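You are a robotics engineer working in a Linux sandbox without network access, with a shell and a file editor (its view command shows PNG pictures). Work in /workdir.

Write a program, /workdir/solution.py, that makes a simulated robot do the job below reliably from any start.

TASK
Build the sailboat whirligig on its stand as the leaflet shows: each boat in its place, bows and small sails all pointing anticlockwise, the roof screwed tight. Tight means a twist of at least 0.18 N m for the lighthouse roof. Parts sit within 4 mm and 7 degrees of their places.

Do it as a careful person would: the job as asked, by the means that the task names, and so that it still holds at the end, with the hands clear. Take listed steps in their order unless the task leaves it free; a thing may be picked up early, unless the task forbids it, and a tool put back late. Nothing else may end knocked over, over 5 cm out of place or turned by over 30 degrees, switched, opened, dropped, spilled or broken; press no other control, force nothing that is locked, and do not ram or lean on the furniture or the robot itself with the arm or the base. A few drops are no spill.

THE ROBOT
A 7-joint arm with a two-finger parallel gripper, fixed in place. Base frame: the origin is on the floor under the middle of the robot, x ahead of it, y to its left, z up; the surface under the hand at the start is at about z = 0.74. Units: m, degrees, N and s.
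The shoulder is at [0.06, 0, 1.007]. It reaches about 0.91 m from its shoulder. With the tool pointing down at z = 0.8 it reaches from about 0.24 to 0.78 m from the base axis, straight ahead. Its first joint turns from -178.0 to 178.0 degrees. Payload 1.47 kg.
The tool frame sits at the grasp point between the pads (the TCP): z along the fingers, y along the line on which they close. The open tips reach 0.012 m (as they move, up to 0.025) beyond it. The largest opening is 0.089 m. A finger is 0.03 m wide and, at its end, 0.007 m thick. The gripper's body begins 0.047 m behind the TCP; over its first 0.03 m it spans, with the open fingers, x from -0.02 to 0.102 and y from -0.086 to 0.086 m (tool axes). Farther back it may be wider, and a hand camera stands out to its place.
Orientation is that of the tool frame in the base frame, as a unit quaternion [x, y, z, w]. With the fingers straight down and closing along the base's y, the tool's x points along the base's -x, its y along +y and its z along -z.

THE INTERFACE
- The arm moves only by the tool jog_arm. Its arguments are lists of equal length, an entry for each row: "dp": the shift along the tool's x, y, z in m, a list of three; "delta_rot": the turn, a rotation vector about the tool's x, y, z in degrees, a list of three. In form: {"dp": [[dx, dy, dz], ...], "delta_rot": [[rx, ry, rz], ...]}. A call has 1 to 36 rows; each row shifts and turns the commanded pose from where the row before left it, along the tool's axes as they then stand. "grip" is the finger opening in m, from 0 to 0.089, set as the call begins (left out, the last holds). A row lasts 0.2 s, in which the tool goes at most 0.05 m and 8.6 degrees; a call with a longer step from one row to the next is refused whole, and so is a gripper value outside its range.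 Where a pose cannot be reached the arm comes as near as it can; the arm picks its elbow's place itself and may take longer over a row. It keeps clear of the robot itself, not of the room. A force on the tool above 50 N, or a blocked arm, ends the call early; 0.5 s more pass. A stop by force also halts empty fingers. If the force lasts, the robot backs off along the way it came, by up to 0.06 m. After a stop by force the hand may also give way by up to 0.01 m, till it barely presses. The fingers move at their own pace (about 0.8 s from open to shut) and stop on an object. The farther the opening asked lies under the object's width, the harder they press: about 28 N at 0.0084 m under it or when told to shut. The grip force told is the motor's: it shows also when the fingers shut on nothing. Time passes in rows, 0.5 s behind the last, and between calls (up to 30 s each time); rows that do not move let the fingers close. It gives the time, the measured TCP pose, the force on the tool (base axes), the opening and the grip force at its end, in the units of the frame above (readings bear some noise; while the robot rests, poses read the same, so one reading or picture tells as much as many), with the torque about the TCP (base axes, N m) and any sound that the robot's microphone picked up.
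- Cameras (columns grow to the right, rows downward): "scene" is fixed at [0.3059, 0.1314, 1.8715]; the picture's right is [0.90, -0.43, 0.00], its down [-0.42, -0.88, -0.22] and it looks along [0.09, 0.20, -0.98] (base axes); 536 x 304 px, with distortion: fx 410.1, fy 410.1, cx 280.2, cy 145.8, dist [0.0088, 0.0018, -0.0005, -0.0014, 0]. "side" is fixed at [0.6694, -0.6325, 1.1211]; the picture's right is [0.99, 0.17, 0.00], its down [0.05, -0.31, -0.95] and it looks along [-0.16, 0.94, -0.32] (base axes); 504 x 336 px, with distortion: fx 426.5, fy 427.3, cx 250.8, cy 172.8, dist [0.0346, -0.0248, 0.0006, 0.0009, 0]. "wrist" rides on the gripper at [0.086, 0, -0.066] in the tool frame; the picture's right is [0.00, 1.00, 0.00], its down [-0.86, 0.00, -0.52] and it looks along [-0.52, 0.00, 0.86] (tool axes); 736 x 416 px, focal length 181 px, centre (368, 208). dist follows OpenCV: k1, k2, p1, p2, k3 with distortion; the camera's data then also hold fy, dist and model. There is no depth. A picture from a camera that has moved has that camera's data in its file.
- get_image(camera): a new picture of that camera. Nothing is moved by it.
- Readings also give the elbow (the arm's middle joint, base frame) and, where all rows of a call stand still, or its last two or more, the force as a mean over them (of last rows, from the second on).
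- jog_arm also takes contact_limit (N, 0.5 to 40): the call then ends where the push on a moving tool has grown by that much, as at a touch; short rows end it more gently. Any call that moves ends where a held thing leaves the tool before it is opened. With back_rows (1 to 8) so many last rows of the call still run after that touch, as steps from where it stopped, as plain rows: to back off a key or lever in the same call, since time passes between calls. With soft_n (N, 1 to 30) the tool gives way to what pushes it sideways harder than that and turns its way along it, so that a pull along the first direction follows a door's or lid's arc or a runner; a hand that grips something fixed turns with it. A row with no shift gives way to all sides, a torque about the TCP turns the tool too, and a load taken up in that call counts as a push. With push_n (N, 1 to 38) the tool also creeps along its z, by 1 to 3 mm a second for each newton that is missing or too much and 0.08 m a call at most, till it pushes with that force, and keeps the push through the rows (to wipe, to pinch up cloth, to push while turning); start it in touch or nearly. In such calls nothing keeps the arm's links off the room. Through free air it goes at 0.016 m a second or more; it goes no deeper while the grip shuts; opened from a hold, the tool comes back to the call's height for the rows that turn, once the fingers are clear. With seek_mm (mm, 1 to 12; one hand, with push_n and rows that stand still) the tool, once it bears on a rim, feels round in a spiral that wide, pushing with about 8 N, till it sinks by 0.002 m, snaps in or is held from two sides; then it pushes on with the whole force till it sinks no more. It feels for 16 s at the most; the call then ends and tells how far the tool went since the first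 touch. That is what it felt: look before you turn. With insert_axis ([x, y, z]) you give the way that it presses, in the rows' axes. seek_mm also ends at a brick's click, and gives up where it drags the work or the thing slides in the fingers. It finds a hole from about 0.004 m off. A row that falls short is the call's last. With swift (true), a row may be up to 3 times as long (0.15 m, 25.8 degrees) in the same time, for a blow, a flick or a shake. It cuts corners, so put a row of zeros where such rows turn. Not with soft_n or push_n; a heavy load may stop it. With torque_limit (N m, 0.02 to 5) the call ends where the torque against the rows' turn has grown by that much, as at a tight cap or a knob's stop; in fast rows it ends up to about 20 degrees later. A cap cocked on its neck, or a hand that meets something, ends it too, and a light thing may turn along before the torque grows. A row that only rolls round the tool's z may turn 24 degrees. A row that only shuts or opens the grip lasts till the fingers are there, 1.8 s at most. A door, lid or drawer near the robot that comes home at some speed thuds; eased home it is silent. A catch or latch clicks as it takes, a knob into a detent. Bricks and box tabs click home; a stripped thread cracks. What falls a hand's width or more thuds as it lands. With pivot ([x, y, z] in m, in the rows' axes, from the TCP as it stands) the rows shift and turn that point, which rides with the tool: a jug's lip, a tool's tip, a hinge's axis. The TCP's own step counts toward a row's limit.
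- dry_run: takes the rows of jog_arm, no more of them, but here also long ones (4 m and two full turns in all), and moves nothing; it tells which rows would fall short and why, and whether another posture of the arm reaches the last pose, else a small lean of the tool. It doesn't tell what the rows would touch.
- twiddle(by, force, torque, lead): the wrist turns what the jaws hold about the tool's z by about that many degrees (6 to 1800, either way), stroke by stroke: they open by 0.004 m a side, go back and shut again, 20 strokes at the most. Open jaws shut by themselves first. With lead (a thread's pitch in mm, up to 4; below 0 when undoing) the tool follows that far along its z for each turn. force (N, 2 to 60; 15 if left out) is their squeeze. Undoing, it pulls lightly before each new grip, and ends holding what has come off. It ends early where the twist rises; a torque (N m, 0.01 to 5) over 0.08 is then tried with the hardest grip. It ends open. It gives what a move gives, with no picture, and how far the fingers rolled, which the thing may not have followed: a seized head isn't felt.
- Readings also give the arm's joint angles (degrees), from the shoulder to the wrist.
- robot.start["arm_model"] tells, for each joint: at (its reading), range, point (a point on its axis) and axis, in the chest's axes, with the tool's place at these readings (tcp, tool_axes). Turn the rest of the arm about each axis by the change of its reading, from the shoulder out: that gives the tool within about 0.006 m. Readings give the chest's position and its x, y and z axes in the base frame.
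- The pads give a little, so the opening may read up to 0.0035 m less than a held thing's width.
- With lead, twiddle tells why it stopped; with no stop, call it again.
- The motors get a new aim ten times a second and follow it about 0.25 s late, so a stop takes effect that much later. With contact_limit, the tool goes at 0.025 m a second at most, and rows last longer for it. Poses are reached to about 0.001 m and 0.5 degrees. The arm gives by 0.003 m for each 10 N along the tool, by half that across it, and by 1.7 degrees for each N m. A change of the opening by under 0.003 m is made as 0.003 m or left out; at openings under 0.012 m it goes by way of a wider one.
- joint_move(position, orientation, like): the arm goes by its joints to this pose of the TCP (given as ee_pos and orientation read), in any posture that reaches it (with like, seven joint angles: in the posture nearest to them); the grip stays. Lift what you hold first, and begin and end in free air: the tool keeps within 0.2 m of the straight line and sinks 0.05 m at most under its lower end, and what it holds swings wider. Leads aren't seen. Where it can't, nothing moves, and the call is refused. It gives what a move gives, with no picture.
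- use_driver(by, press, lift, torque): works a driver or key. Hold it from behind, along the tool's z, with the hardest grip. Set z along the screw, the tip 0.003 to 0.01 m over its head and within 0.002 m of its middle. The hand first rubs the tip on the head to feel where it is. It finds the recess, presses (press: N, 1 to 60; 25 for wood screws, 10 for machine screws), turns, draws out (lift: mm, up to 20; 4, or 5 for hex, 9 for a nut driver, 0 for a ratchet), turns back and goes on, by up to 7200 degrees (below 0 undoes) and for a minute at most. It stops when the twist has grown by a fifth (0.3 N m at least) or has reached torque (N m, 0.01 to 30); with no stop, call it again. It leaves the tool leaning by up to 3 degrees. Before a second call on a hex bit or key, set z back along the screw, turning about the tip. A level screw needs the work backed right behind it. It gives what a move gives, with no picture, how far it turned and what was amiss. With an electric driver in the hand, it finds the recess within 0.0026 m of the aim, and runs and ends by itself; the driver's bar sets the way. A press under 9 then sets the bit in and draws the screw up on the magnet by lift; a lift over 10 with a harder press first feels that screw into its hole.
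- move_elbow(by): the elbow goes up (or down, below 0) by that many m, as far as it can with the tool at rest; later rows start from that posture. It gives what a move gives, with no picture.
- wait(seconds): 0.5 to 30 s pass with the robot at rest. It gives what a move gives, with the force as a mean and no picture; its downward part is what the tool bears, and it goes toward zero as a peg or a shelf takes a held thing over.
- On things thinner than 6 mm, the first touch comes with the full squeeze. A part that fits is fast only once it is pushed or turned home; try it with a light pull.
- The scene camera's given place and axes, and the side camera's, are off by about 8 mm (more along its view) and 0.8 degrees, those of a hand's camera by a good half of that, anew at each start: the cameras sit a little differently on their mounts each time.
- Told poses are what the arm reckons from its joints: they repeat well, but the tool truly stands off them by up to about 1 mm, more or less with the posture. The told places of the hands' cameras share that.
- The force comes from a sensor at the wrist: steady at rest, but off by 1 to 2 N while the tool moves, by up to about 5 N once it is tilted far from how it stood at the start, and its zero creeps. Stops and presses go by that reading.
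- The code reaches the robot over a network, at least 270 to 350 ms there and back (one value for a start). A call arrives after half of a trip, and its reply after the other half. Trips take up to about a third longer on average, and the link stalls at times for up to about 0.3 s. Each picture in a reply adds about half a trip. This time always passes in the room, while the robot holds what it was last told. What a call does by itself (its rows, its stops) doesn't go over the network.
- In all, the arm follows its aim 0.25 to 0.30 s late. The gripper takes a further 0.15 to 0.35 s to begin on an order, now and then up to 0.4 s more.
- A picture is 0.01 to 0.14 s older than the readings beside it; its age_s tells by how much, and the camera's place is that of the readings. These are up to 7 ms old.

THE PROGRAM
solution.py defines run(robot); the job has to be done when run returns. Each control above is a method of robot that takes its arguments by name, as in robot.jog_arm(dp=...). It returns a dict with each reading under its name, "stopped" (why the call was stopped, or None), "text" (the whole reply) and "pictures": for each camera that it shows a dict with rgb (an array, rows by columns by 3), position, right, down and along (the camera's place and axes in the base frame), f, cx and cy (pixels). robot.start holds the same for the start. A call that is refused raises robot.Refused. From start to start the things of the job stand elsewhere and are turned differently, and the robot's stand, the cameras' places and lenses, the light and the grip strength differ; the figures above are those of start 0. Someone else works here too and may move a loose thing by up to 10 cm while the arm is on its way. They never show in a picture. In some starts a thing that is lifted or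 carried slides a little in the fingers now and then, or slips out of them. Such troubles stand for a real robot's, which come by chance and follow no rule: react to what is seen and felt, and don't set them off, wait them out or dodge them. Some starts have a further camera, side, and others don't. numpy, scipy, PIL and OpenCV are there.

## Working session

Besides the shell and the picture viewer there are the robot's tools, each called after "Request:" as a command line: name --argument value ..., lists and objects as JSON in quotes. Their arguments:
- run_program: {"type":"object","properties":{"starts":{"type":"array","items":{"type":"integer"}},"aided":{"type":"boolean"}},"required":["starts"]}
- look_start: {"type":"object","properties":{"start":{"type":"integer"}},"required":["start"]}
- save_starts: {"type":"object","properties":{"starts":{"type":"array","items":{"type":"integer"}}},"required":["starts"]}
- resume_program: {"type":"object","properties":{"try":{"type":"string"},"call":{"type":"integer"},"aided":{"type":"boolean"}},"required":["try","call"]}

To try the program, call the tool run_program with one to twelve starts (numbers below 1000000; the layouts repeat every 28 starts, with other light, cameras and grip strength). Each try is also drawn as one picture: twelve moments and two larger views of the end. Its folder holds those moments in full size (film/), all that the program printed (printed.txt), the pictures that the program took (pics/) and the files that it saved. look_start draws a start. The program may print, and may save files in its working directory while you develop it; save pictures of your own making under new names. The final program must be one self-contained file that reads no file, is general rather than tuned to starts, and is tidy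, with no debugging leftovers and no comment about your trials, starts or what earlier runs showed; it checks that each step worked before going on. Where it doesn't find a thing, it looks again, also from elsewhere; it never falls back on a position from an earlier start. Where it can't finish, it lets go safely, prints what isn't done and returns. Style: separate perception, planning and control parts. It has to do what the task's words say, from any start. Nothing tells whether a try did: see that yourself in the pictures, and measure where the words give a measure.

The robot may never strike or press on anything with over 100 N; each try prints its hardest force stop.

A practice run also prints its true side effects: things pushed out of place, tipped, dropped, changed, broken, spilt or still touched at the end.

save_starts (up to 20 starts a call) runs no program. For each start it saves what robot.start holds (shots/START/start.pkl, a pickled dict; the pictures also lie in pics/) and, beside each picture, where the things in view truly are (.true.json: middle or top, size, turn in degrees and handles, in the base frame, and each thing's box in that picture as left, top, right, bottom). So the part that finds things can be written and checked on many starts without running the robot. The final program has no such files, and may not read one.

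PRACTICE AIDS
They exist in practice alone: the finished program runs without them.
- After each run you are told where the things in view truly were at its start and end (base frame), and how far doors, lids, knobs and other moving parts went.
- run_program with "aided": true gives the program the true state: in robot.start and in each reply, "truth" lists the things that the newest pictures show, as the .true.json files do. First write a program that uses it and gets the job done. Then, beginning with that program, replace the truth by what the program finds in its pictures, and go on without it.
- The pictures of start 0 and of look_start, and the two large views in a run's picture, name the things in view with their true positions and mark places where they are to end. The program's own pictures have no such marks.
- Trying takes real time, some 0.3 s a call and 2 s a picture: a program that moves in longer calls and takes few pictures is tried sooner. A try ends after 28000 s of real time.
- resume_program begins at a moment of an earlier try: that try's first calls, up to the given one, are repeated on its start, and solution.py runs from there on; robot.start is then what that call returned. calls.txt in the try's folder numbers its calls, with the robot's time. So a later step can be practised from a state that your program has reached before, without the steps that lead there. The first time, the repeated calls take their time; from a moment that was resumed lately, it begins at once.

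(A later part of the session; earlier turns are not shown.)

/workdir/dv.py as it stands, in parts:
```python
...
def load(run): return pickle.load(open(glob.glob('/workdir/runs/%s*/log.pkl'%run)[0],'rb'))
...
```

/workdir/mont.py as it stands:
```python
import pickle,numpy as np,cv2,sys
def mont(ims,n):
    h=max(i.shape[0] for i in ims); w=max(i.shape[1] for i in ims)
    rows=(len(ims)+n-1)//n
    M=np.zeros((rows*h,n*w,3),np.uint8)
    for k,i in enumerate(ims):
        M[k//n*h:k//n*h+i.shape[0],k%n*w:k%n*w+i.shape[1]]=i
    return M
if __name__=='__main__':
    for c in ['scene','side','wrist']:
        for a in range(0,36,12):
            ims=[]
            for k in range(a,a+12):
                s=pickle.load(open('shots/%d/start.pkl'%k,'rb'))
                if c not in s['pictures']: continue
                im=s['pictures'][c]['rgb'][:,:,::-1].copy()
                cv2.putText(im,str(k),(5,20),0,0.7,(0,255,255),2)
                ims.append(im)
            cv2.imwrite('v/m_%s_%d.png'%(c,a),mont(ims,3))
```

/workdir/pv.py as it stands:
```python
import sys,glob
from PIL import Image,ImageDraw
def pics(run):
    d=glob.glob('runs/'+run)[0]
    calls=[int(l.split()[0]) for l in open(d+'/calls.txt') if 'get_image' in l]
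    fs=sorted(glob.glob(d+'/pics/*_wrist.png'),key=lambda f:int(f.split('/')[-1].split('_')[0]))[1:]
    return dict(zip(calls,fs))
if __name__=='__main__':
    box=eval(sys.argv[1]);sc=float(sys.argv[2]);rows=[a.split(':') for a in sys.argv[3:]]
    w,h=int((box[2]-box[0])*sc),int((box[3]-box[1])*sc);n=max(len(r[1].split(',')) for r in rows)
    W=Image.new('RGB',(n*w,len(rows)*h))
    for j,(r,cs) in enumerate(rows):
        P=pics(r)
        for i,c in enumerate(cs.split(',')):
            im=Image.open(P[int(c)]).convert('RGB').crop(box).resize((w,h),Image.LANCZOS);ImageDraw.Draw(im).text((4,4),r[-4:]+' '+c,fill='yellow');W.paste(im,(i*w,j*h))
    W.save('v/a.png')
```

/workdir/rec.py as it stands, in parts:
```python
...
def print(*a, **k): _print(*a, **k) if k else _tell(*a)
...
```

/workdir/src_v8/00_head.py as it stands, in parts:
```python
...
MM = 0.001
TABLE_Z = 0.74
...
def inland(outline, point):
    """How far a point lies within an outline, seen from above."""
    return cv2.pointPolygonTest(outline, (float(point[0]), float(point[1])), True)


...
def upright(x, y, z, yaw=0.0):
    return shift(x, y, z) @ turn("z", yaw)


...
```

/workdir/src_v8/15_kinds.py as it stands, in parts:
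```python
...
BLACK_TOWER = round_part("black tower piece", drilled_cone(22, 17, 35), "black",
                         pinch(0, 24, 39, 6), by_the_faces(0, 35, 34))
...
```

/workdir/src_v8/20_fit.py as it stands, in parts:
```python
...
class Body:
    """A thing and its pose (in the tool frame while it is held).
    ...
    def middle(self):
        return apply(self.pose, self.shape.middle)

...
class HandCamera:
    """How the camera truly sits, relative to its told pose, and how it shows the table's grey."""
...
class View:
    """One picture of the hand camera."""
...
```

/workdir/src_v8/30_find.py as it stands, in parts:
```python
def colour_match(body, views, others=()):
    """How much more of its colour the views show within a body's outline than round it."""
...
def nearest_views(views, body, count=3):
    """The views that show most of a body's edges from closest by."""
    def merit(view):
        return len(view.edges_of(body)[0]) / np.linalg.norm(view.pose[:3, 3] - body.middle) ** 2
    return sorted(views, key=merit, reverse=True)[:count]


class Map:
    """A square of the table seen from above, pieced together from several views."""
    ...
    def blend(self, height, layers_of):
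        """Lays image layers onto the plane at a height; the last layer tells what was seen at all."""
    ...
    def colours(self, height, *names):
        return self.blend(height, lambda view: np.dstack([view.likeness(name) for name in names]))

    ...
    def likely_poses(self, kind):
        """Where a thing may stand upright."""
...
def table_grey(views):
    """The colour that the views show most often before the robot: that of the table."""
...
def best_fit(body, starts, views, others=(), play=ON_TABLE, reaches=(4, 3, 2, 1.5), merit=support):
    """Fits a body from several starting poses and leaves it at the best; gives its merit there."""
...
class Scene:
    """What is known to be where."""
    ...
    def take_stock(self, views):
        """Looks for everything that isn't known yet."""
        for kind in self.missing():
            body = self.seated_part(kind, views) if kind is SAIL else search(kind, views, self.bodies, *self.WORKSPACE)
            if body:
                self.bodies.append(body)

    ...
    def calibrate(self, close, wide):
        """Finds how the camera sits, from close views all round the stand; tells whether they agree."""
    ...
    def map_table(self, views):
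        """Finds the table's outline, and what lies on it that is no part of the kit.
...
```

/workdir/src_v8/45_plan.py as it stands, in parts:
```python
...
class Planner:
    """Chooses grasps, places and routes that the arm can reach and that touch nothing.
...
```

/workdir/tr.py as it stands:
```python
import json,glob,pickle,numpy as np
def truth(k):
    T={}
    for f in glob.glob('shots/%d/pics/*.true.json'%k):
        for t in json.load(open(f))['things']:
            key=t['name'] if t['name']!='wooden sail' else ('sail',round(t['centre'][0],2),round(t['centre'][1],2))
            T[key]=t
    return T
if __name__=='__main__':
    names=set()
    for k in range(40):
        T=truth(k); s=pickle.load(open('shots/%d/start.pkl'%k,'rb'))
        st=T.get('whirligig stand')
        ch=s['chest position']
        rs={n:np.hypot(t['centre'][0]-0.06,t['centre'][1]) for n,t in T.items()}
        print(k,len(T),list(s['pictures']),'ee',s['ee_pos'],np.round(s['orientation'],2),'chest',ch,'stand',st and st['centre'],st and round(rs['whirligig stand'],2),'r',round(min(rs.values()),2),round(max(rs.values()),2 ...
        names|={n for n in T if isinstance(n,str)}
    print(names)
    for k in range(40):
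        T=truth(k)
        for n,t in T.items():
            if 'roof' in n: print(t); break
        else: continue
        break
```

```bash
cd /workdir && cat src/60_job.py
```

```text
# ======================================================================================
# The job
# ======================================================================================

def survey_pose(direction, distance, height=1.08, tilt=25):
    return polar(direction, distance, height) @ turn("y", -tilt) @ FINGERS_DOWN


CLEAR_HEIGHT = 1.13
REST_POSES = [survey_pose(direction, 0.42, CLEAR_HEIGHT, 0) for direction in range(-50, 100, 20)]
SURVEY_ROUNDS = [
    [survey_pose(direction, 0.42) for direction in (-50, -15, 20, 55, 90)]
    + [survey_pose(direction, 0.68) for direction in (85, 59, 33, 7, -19, -45)],
    [survey_pose(direction, 0.55, 1.06, 10) for direction in range(-60, 110, 20)]
    + [survey_pose(direction, 0.74, 1.06, 35) for direction in range(98, -70, -26)],
]


class Builder:
    """Carries out the leaflet's steps, and checks each by eye or by feel."""

    TRIES = 4
    PATIENCE = 12           # how often a step is begun before it is given up
    TIGHT = 0.3             # N m, with room to spare over what the task asks
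    SCREWED_DOWN = -3 * MM  # a tight roof sits at least so much lower than a loose one

    def __init__(self, robot):
        self.arm, self.scene = Arm(robot), Scene()
        self.kinematics = Kinematics(robot.start)
        self.planner = Planner(self.kinematics, self.scene)
        self.width = 0.0
        self.calibrated = self.roof_tight = False

    # ---- Getting about

    def travel(self, goal):
        """Goes to a pose. Turns that could flip the wrist are made by the joints, high up."""
        leaning = min(tilt_of(self.arm.tool), tilt_of(goal)) < 140
        route = self.planner.route(self.arm.tool, goal, self.arm.opening)
        if not route or self.arm.contorted or (leaning and has_moved(self.arm.tool, goal, 0.2, 20)):
            self.take_up_posture(self.planner.within_reach(shift(z=CLEAR_HEIGHT - goal[2, 3]) @ goal))
            route = self.planner.route(self.arm.tool, goal, self.arm.opening)
        self.check_grip()
        if not route:
            raise Trouble("there is no clear way for the hand")
        self.arm.move(route)
        self.arm.raise_elbow()

    def check_grip(self):
        if (body := self.scene.held) and self.arm.jaws_empty:
            self.scene.forget(body, self.arm.tool)
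            raise Trouble(f"the {body.kind.name} is no longer between the fingers")

    def back_off(self, height):
        self.arm.move(self.planner.climb(self.arm.tool, self.arm.tool[2, 3] + height), step=0.02)

    def take_up_posture(self, *poses):
        """Lifts the hand above everything and goes by the joints to one of the poses, or else to a rest pose."""
        for _ in range(self.TRIES):
            with suppress(Trouble):
                self.back_off(CLEAR_HEIGHT - self.arm.tool[2, 3])
                break
        for pose in [*poses, *sorted(REST_POSES, key=lambda pose: gap(pose, self.arm.tool))]:
            angles = self.kinematics.solve(pose)
            if angles is not None and self.arm.set_posture(pose, angles):
                return

    def retreat(self):
        """Takes the hand up and away from the work: by a planned way if there is one, else straight up."""
        with suppress(Trouble):
            self.back_off(Planner.HOVER)
            self.travel(min(REST_POSES, key=lambda pose: gap(pose, self.arm.tool)))
        self.take_up_posture()

    # ---- Looking

    def look_from(self, pose):
        self.travel(self.planner.within_reach(pose))
        return self.arm.look()

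    def looks_near(self, tool, aside, back=0.03):
        """Views from near a pose, each taken only when it is asked for."""
        return map(self.look_from, self.planner.viewpoints(tool, self.arm.opening, aside, back))

    def look_round(self, point, height):
        """Views of a point from all sides."""
        above = upright(*point[:2], height, bearing(point))
        poses = [above @ turn("z", yaw) @ FINGERS_DOWN for yaw in (-135, -45, 45, 135)]
        return [next(self.looks_near(pose, 0.0, -0.03)) for pose in poses]

    def survey(self, find_parts):
        """Looks the table over until find_parts has found all that was missing; gives the views."""
        self.arm.set_jaws(Planner.WIDEST)
        views = []
        for poses in SURVEY_ROUNDS:
            views += [self.look_from(pose) for pose in poses]
            self.arm.camera.grey = table_grey(views)
            find_parts(views)
            if not self.scene.missing():
                break
        return views

    def get_bearings(self):
        """Finds the parts and the table, and how the camera sits from close looks at the stand."""
        self.scene.bodies.clear()
        self.arm.camera = HandCamera()
        views = self.survey(self.scene.take_stock)
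        if not self.scene.calibrate(self.look_round(self.part(STAND).middle, 0.945), views):
            raise Trouble("the stand isn't where it was")
        if not self.scene.the(RACK):
            raise Trouble("the rack of sails is nowhere to be seen")
        self.scene.map_table(views)
        self.calibrated = True

    def study(self, kind, points):
        """Looks at points from all sides till a part is plain to see; gives the likeliest part, or None."""
        merit, best = 0.5, None
        for point in points:
            found = self.scene.make_out(kind, point, self.look_round(point, point[2] + 0.11))
            merit, best = max((merit, best), found, key=itemgetter(0))
            if merit > 0.62:
                break
        if best:
            self.scene.add(best)
        return best

    def examine(self, body):
        """Finds out anew how a part lies; gives it."""
        self.scene.forget(body)
        if not (found := self.study(body.kind, [body.middle])):
            raise Trouble(f"the {body.kind.name} isn't where it was")
        return found

    def track_down(self, views):
        """Checks on all that was known, and follows up where missing parts may have got to."""
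        self.scene.review(views)
        for kind in self.scene.missing():
            if kind.grips:
                self.study(kind, self.scene.leads(kind, views))

    def part(self, kind):
        if not self.scene.the(kind):
            raise Trouble(f"the {kind.name} is nowhere to be seen")
        return self.scene.the(kind)

    # ---- Handling a part

    def reach_for(self, body, grasp):
        """Brings the open jaws round a part; tells False, with the hand above, if it has been moved."""
        def seen_in(view):
            return self.scene.sight(body, [view]) or body.tumbled or grasp.blind

        before, hold = body.pose, inverse(body.pose) @ grasp.tool
        self.arm.set_jaws(grasp.opening)
        if not seen_in(self.look_from(shift(z=Planner.HOVER) @ grasp.tool)):
            self.scene.forget(body)
            raise Trouble(f"the {body.kind.name} isn't where it was")
        if has_moved(before, body.pose):
            return False
        before = body.pose
        self.arm.move([shift(z=Planner.HOVER) @ before @ hold])
        if self.arm.feel(before @ hold):
            self.scene.forget(body)
            raise Trouble(f"the hand touched something on its way to the {body.kind.name}")
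        if seen_in(self.arm.look()) and not has_moved(before, body.pose, 4 * MM):
            return True
        self.arm.rise(Planner.HOVER)
        return False

    def shut_on(self, grip):
        self.width = grip.width
        self.arm.set_jaws(max(grip.width - 12 * MM, 0.0))

    def take(self, body, choose_grasp):
        """Picks a part up with the grasp that choose_grasp gives; tells False if it gives none."""
        for _ in range(self.TRIES):
            grasp, before = choose_grasp(), body.pose
            if not grasp:
                return False
            if self.reach_for(body, grasp):
                break
        else:
            self.scene.forget(body)
            raise Trouble(f"the {body.kind.name} is seen at another place each time")
        way_out, in_doubt = self.planner.way_out(body), grasp.grip.makeshift or grasp.blind or body.tumbled
        if body.kind is SAIL and room_below(grasp.grip, before) < 3 * MM:
            self.arm.feel(shift(z=-5 * MM) @ self.arm.tool, 2, MM)      # it lies flat: the tips must reach the table
        self.shut_on(grasp.grip)
        seen = self.scene.seize(body, self.arm.look(), inverse(before) @ grasp.tool)
        if self.arm.jaws_empty or not -4 * MM < self.arm.opening - self.width < 8 * MM or not (seen or in_doubt):
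            self.arm.set_jaws(grasp.opening)
            self.scene.forget(body, self.arm.tool)
            raise Trouble(f"the jaws didn't shut well on the {body.kind.name}")
        self.width = max(self.width, self.arm.opening)
        if way_out.any():
            self.arm.rise(5 * MM)
            self.arm.feel(shift(*way_out) @ self.arm.tool)
        self.back_off(Planner.HOVER)
        return True

    def open_jaws(self):
        """Opens the jaws a little and lifts the hand off the part; a finger beneath it is drawn out first."""
        self.arm.set_jaws(self.width + 10 * MM)
        if abs(self.arm.tool[2, 1]) > 0.3:
            self.arm.move([self.arm.tool @ shift(z=-0.03)], step=0.01)
        self.back_off(self.planner.clear_height(self.arm.tool, self.arm.opening, 0.02))

    def let_go(self, pose, joint=None):
        """Lets the held part come to rest at a pose."""
        body = self.scene.held
        body.pose, body.held, body.joint = pose, False, joint
        self.open_jaws()

    def set_down(self):
        """Puts the held part on the nearest free spot (a sail on the rack), or else right below the hand."""
        body = self.scene.held
        spot, level = self.planner.perch(self.width) if body.kind is SAIL else None, RACK_TOP
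        if spot is None:
            spot, level = self.planner.free_spot(self.width, self.arm.tool), TABLE_Z
        if spot is not None:
            self.travel(shift(z=Planner.HOVER) @ spot)
        bottom = body.shape.bottom(self.arm.tool @ body.pose)
        tips = lowest_point(hand_boxes(self.width + 10 * MM), self.arm.tool)
        down = shift(z=level - bottom) @ self.arm.tool
        self.arm.lower(down[2, 3] + max(bottom - tips, -5 * MM))
        pose = down @ body.pose
        self.let_go(upright(*pose[:2, 3], TABLE_Z, heading(pose)) if tilt_of(pose) < 5 else pose)

    def put_away(self):
        """Puts the held part where it is easy to take up again."""
        slot = self.planner.free_slot(self.width) if self.scene.held.kind is SAIL else None
        if slot:
            self.insert(slot)
        else:
            self.set_down()

    def relocate(self, body):
        """Moves a part to where it is easy to take up; gives it as it lies then."""
        if self.take(body, lambda: self.planner.parking(body)):
            self.put_away()
            return self.examine(body) if body.tumbled else body
        self.drag(body)
        return self.examine(body)

    def drag(self, body):
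        """Draws a part out into the open with the fingertips."""
        if not (plan := self.planner.dragging(body)):
            self.scene.forget(body)
            raise Trouble(f"the {body.kind.name} can't be got at where it lies")
        tool, step = plan
        self.arm.set_jaws(0.0)
        self.travel(shift(z=Planner.HOVER) @ tool)
        self.arm.drag(tool, step)
        body.pose = shift(*step) @ body.pose
        self.back_off(Planner.HOVER)

    def fetch(self, body, joint):
        """Takes a part up so that it can be fitted, by way of a better place if need be."""
        if body.tumbled:
            body = self.examine(body)
        for _ in range(self.TRIES + 1):
            if self.take(body, lambda: self.planner.fitting(body, joint)):
                return
            body = self.relocate(body)
        raise Trouble(f"the {body.kind.name} can't be brought to its place")

    def gauge(self, mouth):
        """Touches the held sail's foot down beside a slot. Seen edge on, it doesn't show how far it has slid."""
        beside = mouth @ shift(y=9 * MM) @ inverse(self.scene.held.pose)
        above = shift(z=SAIL_SLIDE + 0.01) @ beside
        self.arm.move([above])
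        if not self.arm.feel(shift(z=-0.012) @ beside, 3, 2 * MM):
            raise Trouble("the sail's foot isn't felt beside the slot")
        slide = self.arm.tool[2, 3] - beside[2, 3]
        self.scene.move_held(shift(z=-slide))
        self.arm.move([shift(z=max(slide, 0)) @ above])

    def line_up(self, joint):
        """Looks at the held part and its seat from close by; gives the pose that the part is to take."""
        body = self.scene.held
        for _ in range(self.TRIES):
            before, held = self.scene.seat(joint), body.pose
            tool = self.planner.placing(self.scene.seats(joint), joint.depth, inverse(held),
                                        self.width, self.planner.obstacles())[1]
            if tool is None:
                raise Trouble(f"the {body.kind.name} can't be fitted the way it is held")
            for view in islice(self.looks_near(shift(z=joint.depth) @ tool, 0.035), self.TRIES):
                if (seat := self.scene.sight_seat(joint, [view])) is not None:
                    break
            else:
                raise Trouble(f"the {joint.base.name} isn't where it was")
            if has_moved(before, self.scene.seat(joint)):
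                continue
            seat = seat @ inverse(before) @ tool @ held
            if body.kind is SAIL:
                self.gauge(shift(z=joint.depth) @ seat)
            if not self.scene.sight_held(view):
                raise Trouble(f"the {body.kind.name} isn't seen between the fingers")
            if not has_moved(held, body.pose):
                return seat
        raise Trouble(f"the {joint.base.name} is seen at another place each time")

    def insert(self, joint):
        """Brings the held part down onto its seat, or as near as the hand can go, and lets go."""
        body, seat = self.scene.held, self.line_up(joint)
        seated = seat @ inverse(body.pose)
        mouth = shift(z=joint.depth) @ seated
        self.arm.move([shift(z=0.02) @ mouth, shift(z=0.02) @ mouth, shift(z=6 * MM) @ mouth], step=0.02)
        self.arm.work_down(seated[2, 3] + self.planner.clear_height(seated, self.width + 10 * MM, MM),
                           seat[:2, 0] * (body.kind is SAIL))
        if self.arm.tool[2, 3] > mouth[2, 3] - min(joint.depth / 2, 7 * MM):
            raise Trouble(f"the {body.kind.name} didn't go onto the {joint.base.name}")
        self.let_go(self.scene.seat(joint) if joint.base is STAND else seat, joint)

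    def height_on_seat(self, body, allowed):
        """How far a fitted part stands above its seat. If a first look shows more than allowed, it looks all round."""
        def measure(views):
            self.scene.sight(self.scene.foundation(body), views)
            return self.scene.sight_mounted(body, views)

        height = None
        if gap(self.arm.tool, body.pose) < 0.06:
            height = measure([next(self.looks_near(self.arm.tool, 0.06))])
        if height is None or height > allowed:
            height = measure(self.look_round(body.middle, body.middle[2] + 0.11))
        if height is None:
            self.scene.forget(body)
            raise Trouble(f"the {body.kind.name} isn't seen on its seat")
        return height

    def square(self, body, height):
        """Shuts the jaws on a part that stands proud of its seat, which squares it, and works it down."""
        seat = body.pose
        body.pose = shift(z=height) @ seat
        grasp = self.planner.squaring(body)
        body.pose = seat
        if grasp:
            self.arm.set_jaws(grasp.opening)
            self.travel(shift(z=Planner.HOVER) @ grasp.tool)
            if not self.arm.feel(grasp.tool):
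                self.shut_on(grasp.grip)
                self.arm.work_down(grasp.tool[2, 3] - min(height, 15 * MM))
            self.open_jaws()

    # ---- The steps

    def make_room(self):
        """Settles how the cross is to stand, and moves parts away that it would cover."""
        stand = self.part(STAND)
        stand.pose = upright(*stand.pose[:3, 3], self.planner.cross_heading())
        for body in self.planner.in_the_way():
            self.relocate(body)

    def mount(self, joint, part=None):
        """Fits a part at a joint unless it is there already, and sees that it has gone home."""
        if not self.scene.at(joint):
            self.fetch(part or self.part(joint.kind), joint)
            self.insert(joint)
        body = self.scene.at(joint)
        for _ in range(self.TRIES):
            height = 0.0 if body.checked else self.height_on_seat(body, Scene.HOME)
            if height < Scene.HOME:
                body.checked = True
                return
            self.square(body, height)
        raise Trouble(f"the {body.kind.name} hasn't gone all the way down")

    def screw_roof(self):
        roof, grip = self.part(ROOF), ROOF.grips[0]
        above = upright(*roof.pose[:3, 3], bearing(roof.pose[:3, 3]))
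        tool = above @ hand_on(grip_frame(grip, above), grip.width, 0)
        self.arm.set_jaws(grip.width + 12 * MM)
        self.travel(shift(z=0.04) @ tool)
        self.arm.feel(tool)
        for _ in range(8):
            tight = self.arm.screw(self.TIGHT)
            self.arm.move([shift(z=max(self.arm.tool[2, 3] - tool[2, 3], -4 * MM)) @ tool])
            if tight:
                break
        self.arm.rise(0.05)
        if not tight or self.height_on_seat(roof, self.SCREWED_DOWN) > self.SCREWED_DOWN:
            raise Trouble("the roof isn't screwed down")
        roof.pose, self.roof_tight = shift(z=-5 * MM) @ roof.pose, True

    def mount_sails(self):
        for joint in filter(self.scene.at, SAIL_JOINTS):
            self.mount(joint)
        while joints := [joint for joint in SAIL_JOINTS if not self.scene.at(joint)]:
            if not self.scene.spare_sails():
                raise Trouble("a sail is nowhere to be seen")
            self.mount(*self.planner.next_sail(joints))

    def assemble(self):
        """Carries out all steps that are still open, in the leaflet's order, and looks the result over."""
        for joint in ROD_JOINTS:
            if joint.kind is TEAL_ARM and not self.scene.at(joint):
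                self.make_room()
            self.mount(joint)
        if not self.roof_tight:
            self.screw_roof()
        for joint in HULL_JOINTS:
            self.mount(joint)
        self.mount_sails()
        self.scene.review(self.look_round(self.part(STAND).middle, 1.0))
        if self.open_steps():
            raise Trouble("a part is no longer seen in its place")

    def open_steps(self):
        steps = [f"{joint.kind.name} on the {joint.base.name}" for joint in LEAFLET_JOINTS
                 if not (self.scene.at(joint) and self.scene.at(joint).checked)]
        return steps + ["screwing the roof tight"] * (not self.roof_tight)

    def withdraw(self):
        """Puts down whatever the hand holds and takes it up and away from the work."""
        for put_down in (self.put_away, self.set_down, None):
            with suppress(Trouble):
                self.arm.rest()
                self.check_grip()
            self.retreat()
            if not (self.scene.held and put_down):
                return
            with suppress(Trouble):
                put_down()

    def build(self):
        """Builds the whirligig. After trouble it looks the table over anew and goes on from there."""
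        failures = Counter()
        while max(failures.values(), default=0) < self.PATIENCE:
            try:
                if failures:
                    self.withdraw()
                else:
                    self.take_up_posture()
                if self.calibrated:
                    self.survey(self.track_down)
                else:
                    self.get_bearings()
                self.assemble()
                break
            except Trouble as trouble:
                print(f"Trouble: {trouble}.")
                failures[len(self.open_steps())] += 1
                self.planner.dither = min(failures[len(self.open_steps())] - 1, 3)
        with suppress(Trouble):
            self.withdraw()


def run(robot):
    builder = Builder(robot)
    builder.build()
    for step in builder.open_steps():
        print(f"Not done: {step}.")
```

```bash
cd /workdir && sed -n 1,150p src/20_fit.py; grep -n "def look" -A16 src/50_arm.py; cat runs/051_start1024/pics/007_wrist.json | head -c 900; cat lg.py | head -40
```

```text
# ======================================================================================
# Perception
# ======================================================================================

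CAMERA_MOUNT = shift(0.0865, 0, -0.067) @ turn("y", -31.16) @ turn("z", 90)

# How far a fit may turn a body (degrees) and shift it (mm) about and along x, y and z.
ON_TABLE = (0, 0, 5, 8, 8, 0)
ON_SEAT = (0, 0, 2, 1.5, 1.5, 0)
IN_HAND = (1.5, 5, 0, 4, 1.5, 4)
SLIDING = (0, 0, 0, 0, 0.5, 4)
TUMBLED = (8, 8, 8, 6, 6, 6)

# Hue range (degrees), then the saturations and brightnesses (table = 1) at which a match
# is nil and full.
COLOURS = {
    "table": (None, (0.16, 0.08), (0.4, 0.6)),
    "white": (None, (0.33, 0.25), (1.1, 2.1)),
    "canvas": (None, (0.45, 0.35), (1.1, 1.8)),
    "black": (None, (9, 8), (0.95, 0.35)),
    "red": ((-12, 16), (0.25, 0.35), (0.3, 0.5)),
    "orange": ((20, 45), (0.24, 0.32), (0.8, 1.1)),
    "wood": ((18, 45), (0.11, 0.19), (0.8, 1.1)),
    "brass": ((24, 56), (0.1, 0.18), (0.6, 0.8)),
    "yellow": ((35, 62), (0.12, 0.2), (0.7, 1.0)),
    "green": ((95, 128), (0.09, 0.17), (0.25, 0.45)),
    "sea green": ((127, 160), (0.07, 0.15), (0.25, 0.45)),
    "teal": ((163, 198), (0.14, 0.22), (0.25, 0.45)),
    "blue": ((205, 236), (0.2, 0.3), (0.25, 0.45)),
}


@dataclass(eq=False)
class Body:
    """A thing and its pose (in the tool frame while it is held).

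    joint is where it sits, if it isn't loose, and checked tells that it was seen to be home there.
    """
    kind: Kind
    pose: np.ndarray
    held: bool = False
    joint: Joint = None
    checked: bool = False

    @property
    def shape(self):
        return self.kind.shape

    @property
    def middle(self):
        return apply(self.pose, self.shape.middle)

    @property
    def skin(self):
        return apply(self.pose, self.shape.skin)

    @property
    def tumbled(self):
        """Whether it doesn't stand upright, as no loose sail does."""
        return tilt_of(self.pose) > 5 or (self.kind is SAIL and not self.joint)

    def pose_in(self, view):
        return view.tool @ self.pose if self.held else self.pose


class HandCamera:
    """How the camera truly sits, relative to its told pose, and how it shows the table's grey."""

    def __init__(self):
        self.error = np.zeros(6)
        self.correction = np.eye(4)
        self.grey = np.full(3, 110, np.float32)


def ramp(values, nil, full):
    return np.clip((values - nil) / (full - nil), 0, 1)


def in_sight(points, eye, screens):
    """Which points an eye sees past the screens, each a shape and its pose."""
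    seen = np.ones(len(points), bool)
    for shape, pose in screens:
        back = inverse(pose)
        seen[seen] = ~shape.hides(apply(back, points[seen]), apply(back, eye), 1.2 * MM)
    return seen


class View:
    """One picture of the hand camera."""

    def __init__(self, picture, camera, opening):
        axes = np.column_stack([picture["right"], picture["down"], picture["along"]])
        self.told = make_pose(Rotation.from_matrix(axes).as_matrix(), picture["position"])
        self.tool = self.told @ inverse(CAMERA_MOUNT)
        self.camera, self.hand = camera, hand_shape(round(opening / MM))
        self.focal = picture["f"]
        self.centre = np.array([picture["cx"], picture["cy"]]) - 0.5
        self.image = cv2.GaussianBlur(np.asarray(picture["rgb"], np.float32), (0, 0), 0.6)
        self.size = np.array(self.image.shape[1::-1])

    @property
    def pose(self):
        return self.told @ self.camera.correction

    def project(self, points):
        local = apply(inverse(self.pose), points)
        return self.centre + self.focal * local[..., :2] / np.maximum(local[..., 2:], 1e-3)

    def sample(self, pixels, image):
        return cv2.remap(image, np.asarray(pixels, np.float32), None, cv2.INTER_LINEAR,
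                         borderMode=cv2.BORDER_REPLICATE)

    @cached_property
    def tints(self):
        return cv2.split(cv2.cvtColor(self.image / self.camera.grey, cv2.COLOR_RGB2HSV))

    @lru_cache(maxsize=8)
    def likeness(self, colour):
        """For each pixel, how well it matches one of the COLOURS (or print), from 0 to 1."""
        if colour == "print":
            shade = np.log(self.image.mean(2) + 8)
            return ramp(cv2.GaussianBlur(abs(shade - cv2.GaussianBlur(shade, (0, 0), 2)), (0, 0), 2), 0.02, 0.04)
        hues, saturations, brightnesses = COLOURS[colour]
        hue, saturation, brightness = self.tints
        match = ramp(saturation, *saturations) * ramp(brightness, *brightnesses)
        if hues:
            match *= ramp(abs(wrap(hue - sum(hues) / 2)) - (hues[1] - hues[0]) / 2, 4, -4)
        return match

    def silhouette(self, shape, pose, grow=0):
        """The pixels that a shape covers, grown (or shrunk) by some pixels."""
        mask = np.zeros(self.image.shape[:2], np.uint8)
        for corners in shape.corners:
            if apply(inverse(self.pose) @ pose, corners)[:, 2].max() > 0.02:
                pixels = np.clip(self.project(apply(pose, corners)), -5e4, 5e4)
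                cv2.fillConvexPoly(mask, cv2.convexHull((8 * pixels).round().astype(np.int32)), 1, shift=3)
        kernel = np.ones((2 * abs(grow) + 1,) * 2, np.uint8)
        return (cv2.dilate if grow > 0 else cv2.erode)(mask, kernel) > 0

    @cached_property
    def hand_pixels(self):
        return self.silhouette(self.hand, self.tool, 5)

    @cached_property
    def steepness(self):
        """For each pixel, the cosine between its ray and the plumb line."""
        pixels = np.dstack(np.meshgrid(*map(np.arange, self.size)))
        rays = unit(np.dstack([pixels - self.centre, np.full(pixels.shape[:2], self.focal)]))
36:    def look(self):
37-        view = View(self.robot.get_image(camera="wrist")["pictures"]["wrist"], self.camera, self.opening)
38-        self.tool = view.tool
39-        return view
40-
41-    def _jog(self, poses, step=0.04, pause=1, **options):
42-        """Goes through the poses in straight lines; gives the reason if it is stopped on the way."""
43-        rows = []
44-        for start, end in zip([self.tool] + poses, poses):
45-            offset, rotation = end[:3, 3] - start[:3, 3], rotation_between(start, end)
46-            count = int(max(np.linalg.norm(offset) / step, np.linalg.norm(rotation) / 8)) + 1
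47-            for done in np.arange(count) / count:
48-                axes = start[:3, :3] @ Rotation.from_rotvec(done * rotation, degrees=True).as_matrix()
49-                rows.append(np.r_[offset @ axes, rotation] / count)
50-        rows = np.array(rows + [np.zeros(6)] * pause)
51-        for chunk in np.array_split(rows, -(-len(rows) // self.MAX_ROWS)):
52-            stopped = self._order(self.robot.jog_arm, dp=chunk[:, :3].tolist(), delta_rot=chunk[:, 3:].tolist(),
{"position": [0.36, -0.3589, 1.1753], "right": [-0.7678, -0.6406, -0.0005], "down": [-0.637, 0.7634, 0.1072], "along": [-0.0684, 0.0826, -0.9943], "f": 180.6, "cx": 368.0, "cy": 208.0, "age_s": 0.03}from dv import *
import json,sys,os
from PIL import Image
ALL={k.name:k for k in Scene.SEARCH_ORDER+[SAIL]}
LJ=[None]+RACK_JOINTS+LEAFLET_JOINTS
def rundir(r): return sorted(glob.glob('/workdir/runs/%s*'%r))[-1] if not os.path.isdir('/workdir/runs/'+r) else '/workdir/runs/'+r
class Run:
    def __init__(s,r):
        s.d=rundir(r);s.L=pickle.load(open(s.d+'/log.pkl','rb'));s.k=int(s.d.split('start')[1].split('_')[0]);s.E={e['call']:e for e in s.L if 'pic' in e}
    def scene(s,e):
        S=Scene();S.table=e['table'];S.ground=e.get('ground',e['table']);S.clutter=e['clutter'];S.held_as_seen=e['seen']
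        for n,p,h,m in e['bodies']:
            S.bodies.append(Body(ALL[n],p,h,LJ[m]))
        return S
    def after(s,c): return s.scene(next(e for e in s.L if e['call']>c or 'pic' not in e))
    def before(s,c): return s.scene(s.E[c])
    def cam(s,e=None):
        e=e or s.L[-1];c=HandCamera();c.error=e['error'].copy();c.correction=twist(c.error);c.grey=e['grey'];return c
    def view(s,c,cam=None):
        e=s.E[c];p=dict(e['pic']);p['rgb']=np.array(Image.open(sorted(glob.glob(s.d+'/pics/*_wrist.png'),key=lambda f:int(f.split('/')[-1].split('_')[0]))[1+list(s.E).index(c)]).convert('RGB'));v=View(p,cam or s.cam(),e['opening']);v.rgb=p['rgb'];return v
    def ls(s):
        for c,e in s.E.items(): print(c,'/'.join(e['stack']),[n for n,p,h,m in e['bodies'] if h])
```

```bash
cd /workdir && export OMP_NUM_THREADS=1 OPENBLAS_NUM_THREADS=1; cat dv.py | head -20; cat > cr.py <<'EOF'
from dv import *
import json,sys,glob
from PIL import Image
import pv
def cviews(run,calls,cam,opening=0.085):
    P=pv.pics(run);out=[]
    for c in calls:
        p=json.load(open(P[c][:-3]+'json'));p['rgb']=np.array(Image.open(P[c]).convert('RGB'))
        v=View(p,cam,opening);v.rgb=p['rgb'];v.call=c;out.append(v)
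    return out
def ccalls(run): return list(pv.pics(run))
EOF
cat > b1.py <<'EOF'
from cr import *
import time
run='051_start1024';C=ccalls(run);print(C[:16]);cam=HandCamera()
V=cviews(run,C[:11],cam,Planner.WIDEST);cam.grey=table_grey(V)
S=Scene();S.take_stock(V)
for b in S.bodies: print(b.kind.name,b.middle.round(3))
oth=[b for b in S.bodies if b.kind is not BLACK_TOWER]
area=Map(V,oth,*S.WORKSPACE,3*MM)
for score,pose in area.likely_poses(BLACK_TOWER):
    body=Body(BLACK_TOWER,pose);close=nearest_views(V,body);e=best_fit(body,[pose],close,oth,reaches=(6,4,3,2,1.5))
    print(round(score,2),pose[:2,3].round(3),round(e,2),round(colour_match(body,close,oth),2),body.middle.round(3))
body=Body(BLACK_TOWER,upright(0.768,-0.462,TABLE_Z));close=nearest_views(V,body);e=best_fit(body,[body.pose],close,oth,reaches=(6,4,3,2,1.5));print('true',e,colour_match(body,close,oth),body.middle)
own,table,seen=cv2.split(area.colours(0.01,'black','table'))
rgb=area.blend(0.01,lambda v:v.image)[...,:3]
Image.fromarray(np.uint8(np.clip(np.hstack([rgb,np.dstack([own*255,table*255,0*own])]),0,255))[::-1]).resize((1600,800)).save('v/a.png')
W=cviews(run,C[11:15],cam,Planner.WIDEST);print(S.calibrate(W,V))
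S.map_table(V);print(S.table.round(2).tolist())
for b in S.bodies: print(b.kind.name,b.middle.round(3),round(inland(S.table,b.middle),3))
EOF
python3 b1.py
```

```text
import glob,pickle,cv2,numpy as np
for f in sorted(glob.glob('/workdir/src/*.py')): exec(compile(open(f).read(),f,'exec'))
from mont import mont
def load(run): return pickle.load(open(glob.glob('/workdir/runs/%s*/log.pkl'%run)[0],'rb'))
def mkviews(L,cam): 
    V=[]
    for p in L:
        v=View(p,cam,p['reading']['gripper_width']);v.rgb=p['rgb'];v.tag=p['tag'];V.append(v)
    return V
def overlay(v,bodies,others=(),z=4,size=None,pad=12):
    E=[v.edges_of(b,list(bodies)+list(others)) for b in bodies];px=np.vstack([e[1] for e in E])
    if len(px)==0: return np.zeros((50,50,3),np.uint8)
    lo=np.maximum(px.min(0)-pad,0).astype(int);hi=np.minimum(px.max(0)+pad,v.size).astype(int)
    if size: z=size/max(hi-lo)
    im=cv2.resize(np.ascontiguousarray(v.rgb[lo[1]:hi[1],lo[0]:hi[0],::-1]),None,fx=z,fy=z,interpolation=cv2.INTER_CUBIC)
    for p in px: cv2.circle(im,tuple(np.round(((p-lo+0.5)*z-0.5)*4).astype(int)),4,(255,0,255),-1,cv2.LINE_AA,2)
    return im
def label(im,t): 
    im=np.ascontiguousarray(im);cv2.putText(im,t,(3,14),0,0.5,(0,0,0),3);cv2.putText(im,t,(3,14),0,0.5,(0,255,255),1);return im
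np.set_printoptions(suppress=True,precision=4,linewidth=200)
[5, 7, 9, 11, 13, 15, 17, 19, 21, 23, 25, 27, 29, 31, 33, 37]
stand [ 0.4   -0.06   0.833]
teal arm [0.514 0.083 0.756]
red hull [ 0.329 -0.305  0.752]
blue hull [ 0.371 -0.465  0.752]
orange hull [ 0.656 -0.187  0.752]
green hull [ 0.531 -0.569  0.752]
rack [0.429 0.311 0.75 ]
white arm [0.48  0.204 0.756]
leaflet [ 0.844 -0.067  0.872]
brass disc [ 0.526 -0.453  0.744]
gallery disc [ 0.466 -0.219  0.744]
white tower piece [ 0.682 -0.343  0.762]
roof [ 0.373 -0.191  0.76 ]
lantern bead [ 0.436 -0.591  0.751]
black tower piece [ 0.245 -0.267  0.758]
sail [0.323 0.312 0.81 ]
sail [0.393 0.32  0.81 ]
sail [0.463 0.327 0.81 ]
sail [0.532 0.334 0.81 ]
1.1 [ 0.247 -0.273] 0.43 0.44 [ 0.245 -0.267  0.758]
1.01 [-0.092  0.174] 0.25 0.36 [-0.09   0.176  0.758]
0.97 [-0.068  0.231] 0.46 0.45 [-0.071  0.226  0.758]
0.94 [ 0.754 -0.447] 0.32 0.46 [ 0.755 -0.45   0.758]
true 0.6911295300870333 0.3559482362566152 [ 0.7715 -0.4635  0.7575]
True
[[0.9599999785423279, 0.4300000071525574], [0.9599999785423279, 0.5400000214576721], [0.949999988079071, 0.5400000214576721], [0.30000001192092896, 0.5400000214576721], [0.2800000011920929, 0.5400000214576721], [0.27000001072883606, 0.1599999964237213], [0.27000001072883606, -0.47999998927116394], [0.2800000011920929, -0.7400000095367432], [0.5600000023841858, -0.7400000095367432], [0.8600000143051147, -0.7400000095367432], [0.9399999976158142, -0.6399999856948853], [0.9599999785423279, -0.6000000238418579], [0.9599999785423279, 0.4000000059604645]]
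stand [ 0.398 -0.06   0.833] 0.128
teal arm [0.513 0.083 0.756] 0.243
red hull [ 0.33  -0.303  0.752] 0.06
blue hull [ 0.37  -0.45   0.752] 0.1
orange hull [ 0.653 -0.186  0.752] 0.309
green hull [ 0.528 -0.565  0.752] 0.175
rack [0.428 0.31  0.75 ] 0.156
white arm [0.476 0.203 0.756] 0.206
leaflet [ 0.837 -0.069  0.872] 0.125
brass disc [ 0.524 -0.45   0.744] 0.254
gallery disc [ 0.465 -0.217  0.744] 0.195
white tower piece [ 0.68  -0.341  0.762] 0.281
roof [ 0.372 -0.19   0.76 ] 0.102
lantern bead [ 0.434 -0.587  0.751] 0.153
black tower piece [ 0.246 -0.265  0.758] -0.024
sail [0.323 0.311 0.81 ] 0.051
sail [0.392 0.318 0.81 ] 0.12
sail [0.462 0.325 0.81 ] 0.19
sail [0.532 0.332 0.81 ] 0.208
```

View /workdir/v/a.png

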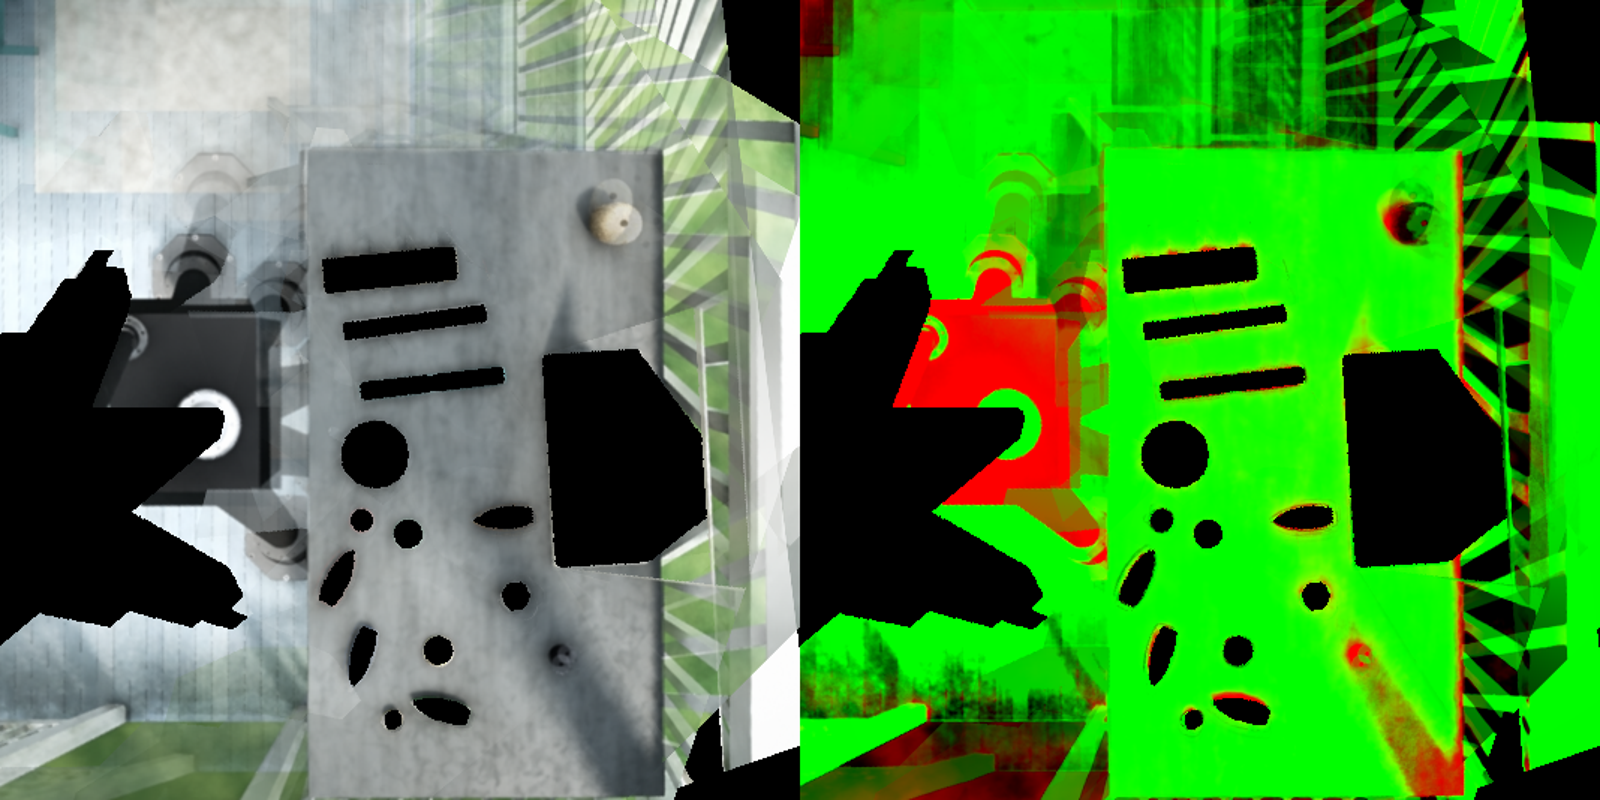

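```bash
cd /workdir && cat det.py | head -60; ls runs | wc -l; ls runs/*/log.pkl | wc -l; ls runs/*/log.pkl | cut -d/ -f2 | cut -d_ -f1 | uniq -c | tr '\n' ' '; nproc; grep -n "^def radius" -A4 src/*.py; grep -n "REACH" src/*.py; python3 - <<'EOF'
import glob,json,numpy as np
R=[]
for f in glob.glob('/workdir/shots/*/pics/*scene*.true.json'):
    t=json.load(open(f)); t=t if isinstance(t,list) else t.get('things',t)
    for o in t:
        m=o.get('middle') or o.get('top')
        R.append((np.hypot(m[0]-0.06,m[1]),o['name'],f.split('/')[3]))
R.sort(reverse=True);print(len(R),[(round(r,3),n,s) for r,n,s in R[:12]]);print([(round(r,3),n,s) for r,n,s in R[-8:]])
EOF
```

```text
from dv import *
import tr,time,sys
def runs(): return sorted(glob.glob('/workdir/runs/01[56]_*'))
NAMES={'whirligig stand':STAND,'brass bearing disc':BRASS_DISC,'teal cross arm':TEAL_ARM,'white cross arm':WHITE_ARM,'white tower piece':WHITE_TOWER,'black tower piece':BLACK_TOWER,'gallery disc':GALLERY,'lantern bead':LANTERN}
for h in HULLS: NAMES[h.colour+' boat hull']=h
def truthbodies(k):
    B={}
    for n,t in tr.truth(k).items():
        c=t['centre'];nm=t['name']
        if nm=='wooden sail': B['sail%d'%sum('sail' in str(q) for q in B if isinstance(q,str))]=Body(SAIL,upright(c[0],c[1],0.746,t['yaw'])@shift(0.012))
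        elif nm in NAMES: B[NAMES[nm]]=Body(NAMES[nm],upright(c[0],c[1],0.74,t['yaw'])@shift(-0.0115 if 'hull' in nm else 0))
    return B
if __name__=='__main__':
  for d in runs():
    k=int(d.split('start')[1]);L=pickle.load(open(d+'/log.pkl','rb'));cam=HandCamera();V=mkviews(L,cam);B=truthbodies(k)
    t0=time.time();cam.grey=table_grey(V);print('\n#',k,end=' ');F=[]
    for kind in [STAND,TEAL_ARM]+HULLS+[RACK,WHITE_ARM,LEAFLET,BRASS_DISC,GALLERY,WHITE_TOWER,ROOF,LANTERN,BLACK_TOWER]:
        f=search(kind,V,F,(0.45,0.05),0.8)
        if not f: print(kind.name,'NONE');continue
        b=f[0][3];F.append(b)
        nxt=[q for q in f if gap(q[3].pose,b.pose)>0.06][:1];ff=lambda q:'%.0f/%.0f/%.0f'%tuple(100*np.array(q[:3]))
        e=('BAD' if gap(b.pose,B[kind].pose)>0.015 or (kind.symmetry and abs(wrap((heading(b.pose)-heading(B[kind].pose))*360/kind.symmetry))>8) else '') if kind in B else str(b.pose[:2,3].round(2))+' %.0f'%heading(b.pose)
        if kind not in B and kind not in (ROOF,RACK) or e=='BAD' or sum(f[0][:3])<2.5 or (nxt and sum(f[0][:3])-sum(nxt[0][:3])<0.6): print(kind.name[:7],ff(f[0]),'('+ff(nxt[0])+')' if nxt else '',e,end='; ')
    rack=[b for b in F if b.kind is RACK][0];S=[]
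    for sl in RACK_SLOTS:
        r=[]
        for fl in (0,180):
            b=Body(SAIL,rack.pose@sl@turn('z',fl));N=nearest_views(V,b,4);fit([b],N,F,play=(0,0,2,2,2,0),reaches=(2,1.5));r.append((support(b,N,F),colour_match(b,N,F),b))
        r.sort(key=lambda q:-q[0]-q[1]);b=r[0][2];t=min([B[q] for q in B if isinstance(q,str)],key=lambda t:gap(t.pose,b.pose))
        print('sail %.2f/%.2f (%.2f/%.2f) %.0f'%(*r[0][:2],*r[1][:2],wrap(heading(b.pose)-heading(t.pose))),end=' ')
    print(' T',round(time.time()-t0))
158
120
      1 005       1 006       1 007       1 008       1 010       1 011       1 012       1 015       6 016       1 017       1 018       4 019       6 020       2 021       7 022       6 023       6 024       4 025       1 026       1 027       4 028       6 029       6 033       6 034       1 035       1 036       1 037      11 038       1 039       1 040       2 042       1 043       1 044       2 045       2 046      10 047       5 049       6 050 2
src/00_head.py:110:def radius(point):
src/00_head.py-111-    return np.hypot(point[0] - SHOULDER[0], point[1] - SHOULDER[1])
src/00_head.py-112-
src/00_head.py-113-
src/00_head.py-114-def inland(outline, point):
src/30_find.py:255:    REACH = 0.85        # no part can be taken up from farther out
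src/30_find.py:513:        allowed = area.within(self.table) * (radius(area.places.T).T < self.REACH)
src/30_find.py:523:        return inland(self.table, body.middle) > -0.02 and radius(body.middle) < self.REACH and min(gaps) < 0.01Traceback (most recent call last):
  File "<stdin>", line 7, in <module>
TypeError: 'NoneType' object is not subscriptable
```

```bash
cd /workdir && cat tr.py | head -20; python3 - <<'EOF'
import glob,json,numpy as np
R=[]
for f in glob.glob('/workdir/shots/*/pics/*.true.json')+glob.glob('/workdir/runs/*/pics/000*.true.json'):
    t=json.load(open(f)); t=t if isinstance(t,list) else t.get('things',t)
    for o in t:
        m=o.get('centre')
        if m: R.append((round(float(np.hypot(m[0]-0.06,m[1])),3),o['name'],f.split('/')[3]))
R=sorted(set(R),reverse=True);print(len(R),R[:12]);print(R[-8:])
EOF
ls runs | grep -c "^04[89]\|^05"; ls runs | tail -42 | tr '\n' ' '; cat rec.py | head -50
```

```text
import json,glob,pickle,numpy as np
def truth(k):
    T={}
    for f in glob.glob('shots/%d/pics/*.true.json'%k):
        for t in json.load(open(f))['things']:
            key=t['name'] if t['name']!='wooden sail' else ('sail',round(t['centre'][0],2),round(t['centre'][1],2))
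            T[key]=t
    return T
if __name__=='__main__':
    names=set()
    for k in range(40):
        T=truth(k); s=pickle.load(open('shots/%d/start.pkl'%k,'rb'))
        st=T.get('whirligig stand')
        ch=s['chest position']
        rs={n:np.hypot(t['centre'][0]-0.06,t['centre'][1]) for n,t in T.items()}
        print(k,len(T),list(s['pictures']),'ee',s['ee_pos'],np.round(s['orientation'],2),'chest',ch,'stand',st and st['centre'],st and round(rs['whirligig stand'],2),'r',round(min(rs.values()),2),round(max(rs.values()),2),max(rs,key=rs.get), 'z',st and st['foot_top_z'])
        names|={n for n in T if isinstance(n,str)}
    print(names)
    for k in range(40):
        T=truth(k)
640 [(0.845, 'black tower piece', '16'), (0.836, 'black tower piece', '22'), (0.833, 'black tower piece', '31'), (0.833, 'black tower piece', '3'), (0.825, 'brass bearing disc', '21'), (0.814, 'brass bearing disc', '9'), (0.813, 'brass bearing disc', '37'), (0.811, 'lantern bead', '20'), (0.802, 'black tower piece', '28'), (0.802, 'black tower piece', '0'), (0.8, 'black tower piece', '27'), (0.795, 'wooden sail', '9')]
[(0.301, 'orange boat hull', '10'), (0.297, 'orange boat hull', '15'), (0.294, 'red boat hull', '14'), (0.271, 'orange boat hull', '13'), (0.27, 'brass bearing disc', '31'), (0.27, 'brass bearing disc', '3'), (0.255, 'green boat hull', '8'), (0.255, 'green boat hull', '36')]
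31
046_start23 047_start1003 047_start1010 047_start84 047_start85 047_start86 047_start87 047_start88 047_start89 047_start90 047_start91 048_start1011 048_start1012 048_start1013 048_start1014 048_start1015 048_start1016 048_start1017 048_start1018 048_start1019 048_start1020 049_start1013 049_start1016 049_start1018 049_start1019 049_start1020 050_start1018 050_start92 050_start93 050_start94 050_start95 050_start96 051_start1021 051_start1022 051_start1023 051_start1024 051_start1025 051_start1026 051_start1027 051_start1028 051_start1029 051_start1030 

# ---- development recorder
import pickle as _pk, time as _time, traceback as _tb
np.set_printoptions(suppress=True, precision=3, linewidth=200)
_JOINTS = [None] + RACK_JOINTS + LEAFLET_JOINTS; _OUT = open('trace.txt', 'w'); _TRUE = {}
_LOG = []; _B = []; _N = [0, 0.0]; _LAST = {}
def _snap():
    s = _B[0].scene
    return dict(bodies=[(b.kind.name, b.pose.copy(), b.held, _JOINTS.index(b.joint)) for b in s.bodies], error=_B[0].arm.camera.error.copy(), grey=_B[0].arm.camera.grey.copy(), table=s.table, ground=s.ground, clutter=s.clutter, seen=s.held_as_seen)
def _say(*a): _print('%4d %6.1f' % tuple(_N), *a, file=_OUT, flush=True)
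import builtins; _print = builtins.print
def _tell(*a): _say(*a); _print('%4d' % _N[0], *a)
def _truth(T):
    for t in T or ():
        c = np.array(t['centre']); n = t['name']
        if 'sail' in n: continue
        if n in _TRUE and np.linalg.norm(c - _TRUE[n][0]) > 0.004 and not any(n.split()[0] == k.split()[0] and n.split()[-1] == k.split()[-1] for k in _TRUE[n][2] | _HANDLED): _tell('MOVED', n, _TRUE[n][0], c, _TRUE[n][1], t['yaw'], t['tilt'])
        _TRUE[n] = c, t['yaw'], set()
    h = _B[0].scene.held
    if h:
        p = apply(_B[0].arm.tool @ h.pose, h.shape.middle); near = min(T or [], key=lambda t: np.linalg.norm(t['centre'] - p), default=None)
        if near and np.linalg.norm(near['centre'] - p) < 0.05: _say('   true held', near['name'], ((near['centre'] - p) @ _B[0].arm.tool[:3, :3] / MM).round(1), near['tilt'])
_HANDLED = set()
class _Robot:
    def __init__(s, r): s._r = r; s.start = r.start; s.Refused = r.Refused
    def __getattr__(s, n):
        def call(**kw):
            if _B[0].scene.held: _HANDLED.add(_B[0].scene.held.kind.name)
            rep = getattr(s._r, n)(**kw); _N[0] += 1; _N[1] = rep.get('time_s', _N[1])
            if n == 'get_image':
                _truth(rep.get('truth'))
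                _LOG.append(dict(call=_N[0], opening=_B[0].arm.opening, stack=[f.name for f in _tb.extract_stack() if f.name[0] != '_' and f.name not in ('call', 'look', 'wrapped', 'run', '<module>')][-4:], truth=rep.get('truth'), pic={k: v for k, v in rep['pictures'][kw['camera']].items() if k != 'rgb'}, **_snap()))
            else:
                _LAST.update(rep)
                st = rep.get('stopped')
                if st and 'as much as was asked' not in st and n != 'twiddle': _tell('STOP', n, st)
                if n != 'jog_arm' or (st and 'as much as was asked' not in st): _say('  .', n, st, np.round(rep['joint angles']).astype(int), rep['gripper_width'], rep['ee_pos'])
                extra = [l for l in rep['text'].split('\n') if l.split(':')[0] not in ('time_s', 'ee_pos', 'orientation', 'force', 'ft_torque', 'gripper_width', 'grasp_force', 'joint angles', 'elbow', 'chest position', 'chest axes', 'fingers rolled', 'strokes') and not l.startswith(('stopped', 'mean force', 'joints allow', 'stops so far', 'hardest press'))]
                if extra and n != 'move_elbow': _say('  !', extra)
            return rep
        return call
def _trace(cls, name, after):
    f = getattr(cls, name)
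    def wrapped(self, *a, **k):
        before = {b: b.pose for b in _B[0].scene.bodies}
        r = f(self, *a, **k); after(self, a, r, before); return r
    setattr(cls, name, wrapped)
def _d(p, q): return '%s %s' % (((q - p)[:3, 3] / MM).round(1), np.degrees(Rotation.from_matrix(q[:3, :3] @ p[:3, :3].T).as_rotvec()).round(1))
_trace(Scene, 'sight', lambda s, a, r, B: len(a[1]) == 1 and _say(' sight', a[0].kind.name, r, _d(B[a[0]], a[0].pose), '%.2f %.2f' % (support(a[0], a[1], s.bodies), colour_match(a[0], a[1], s.bodies))))
```

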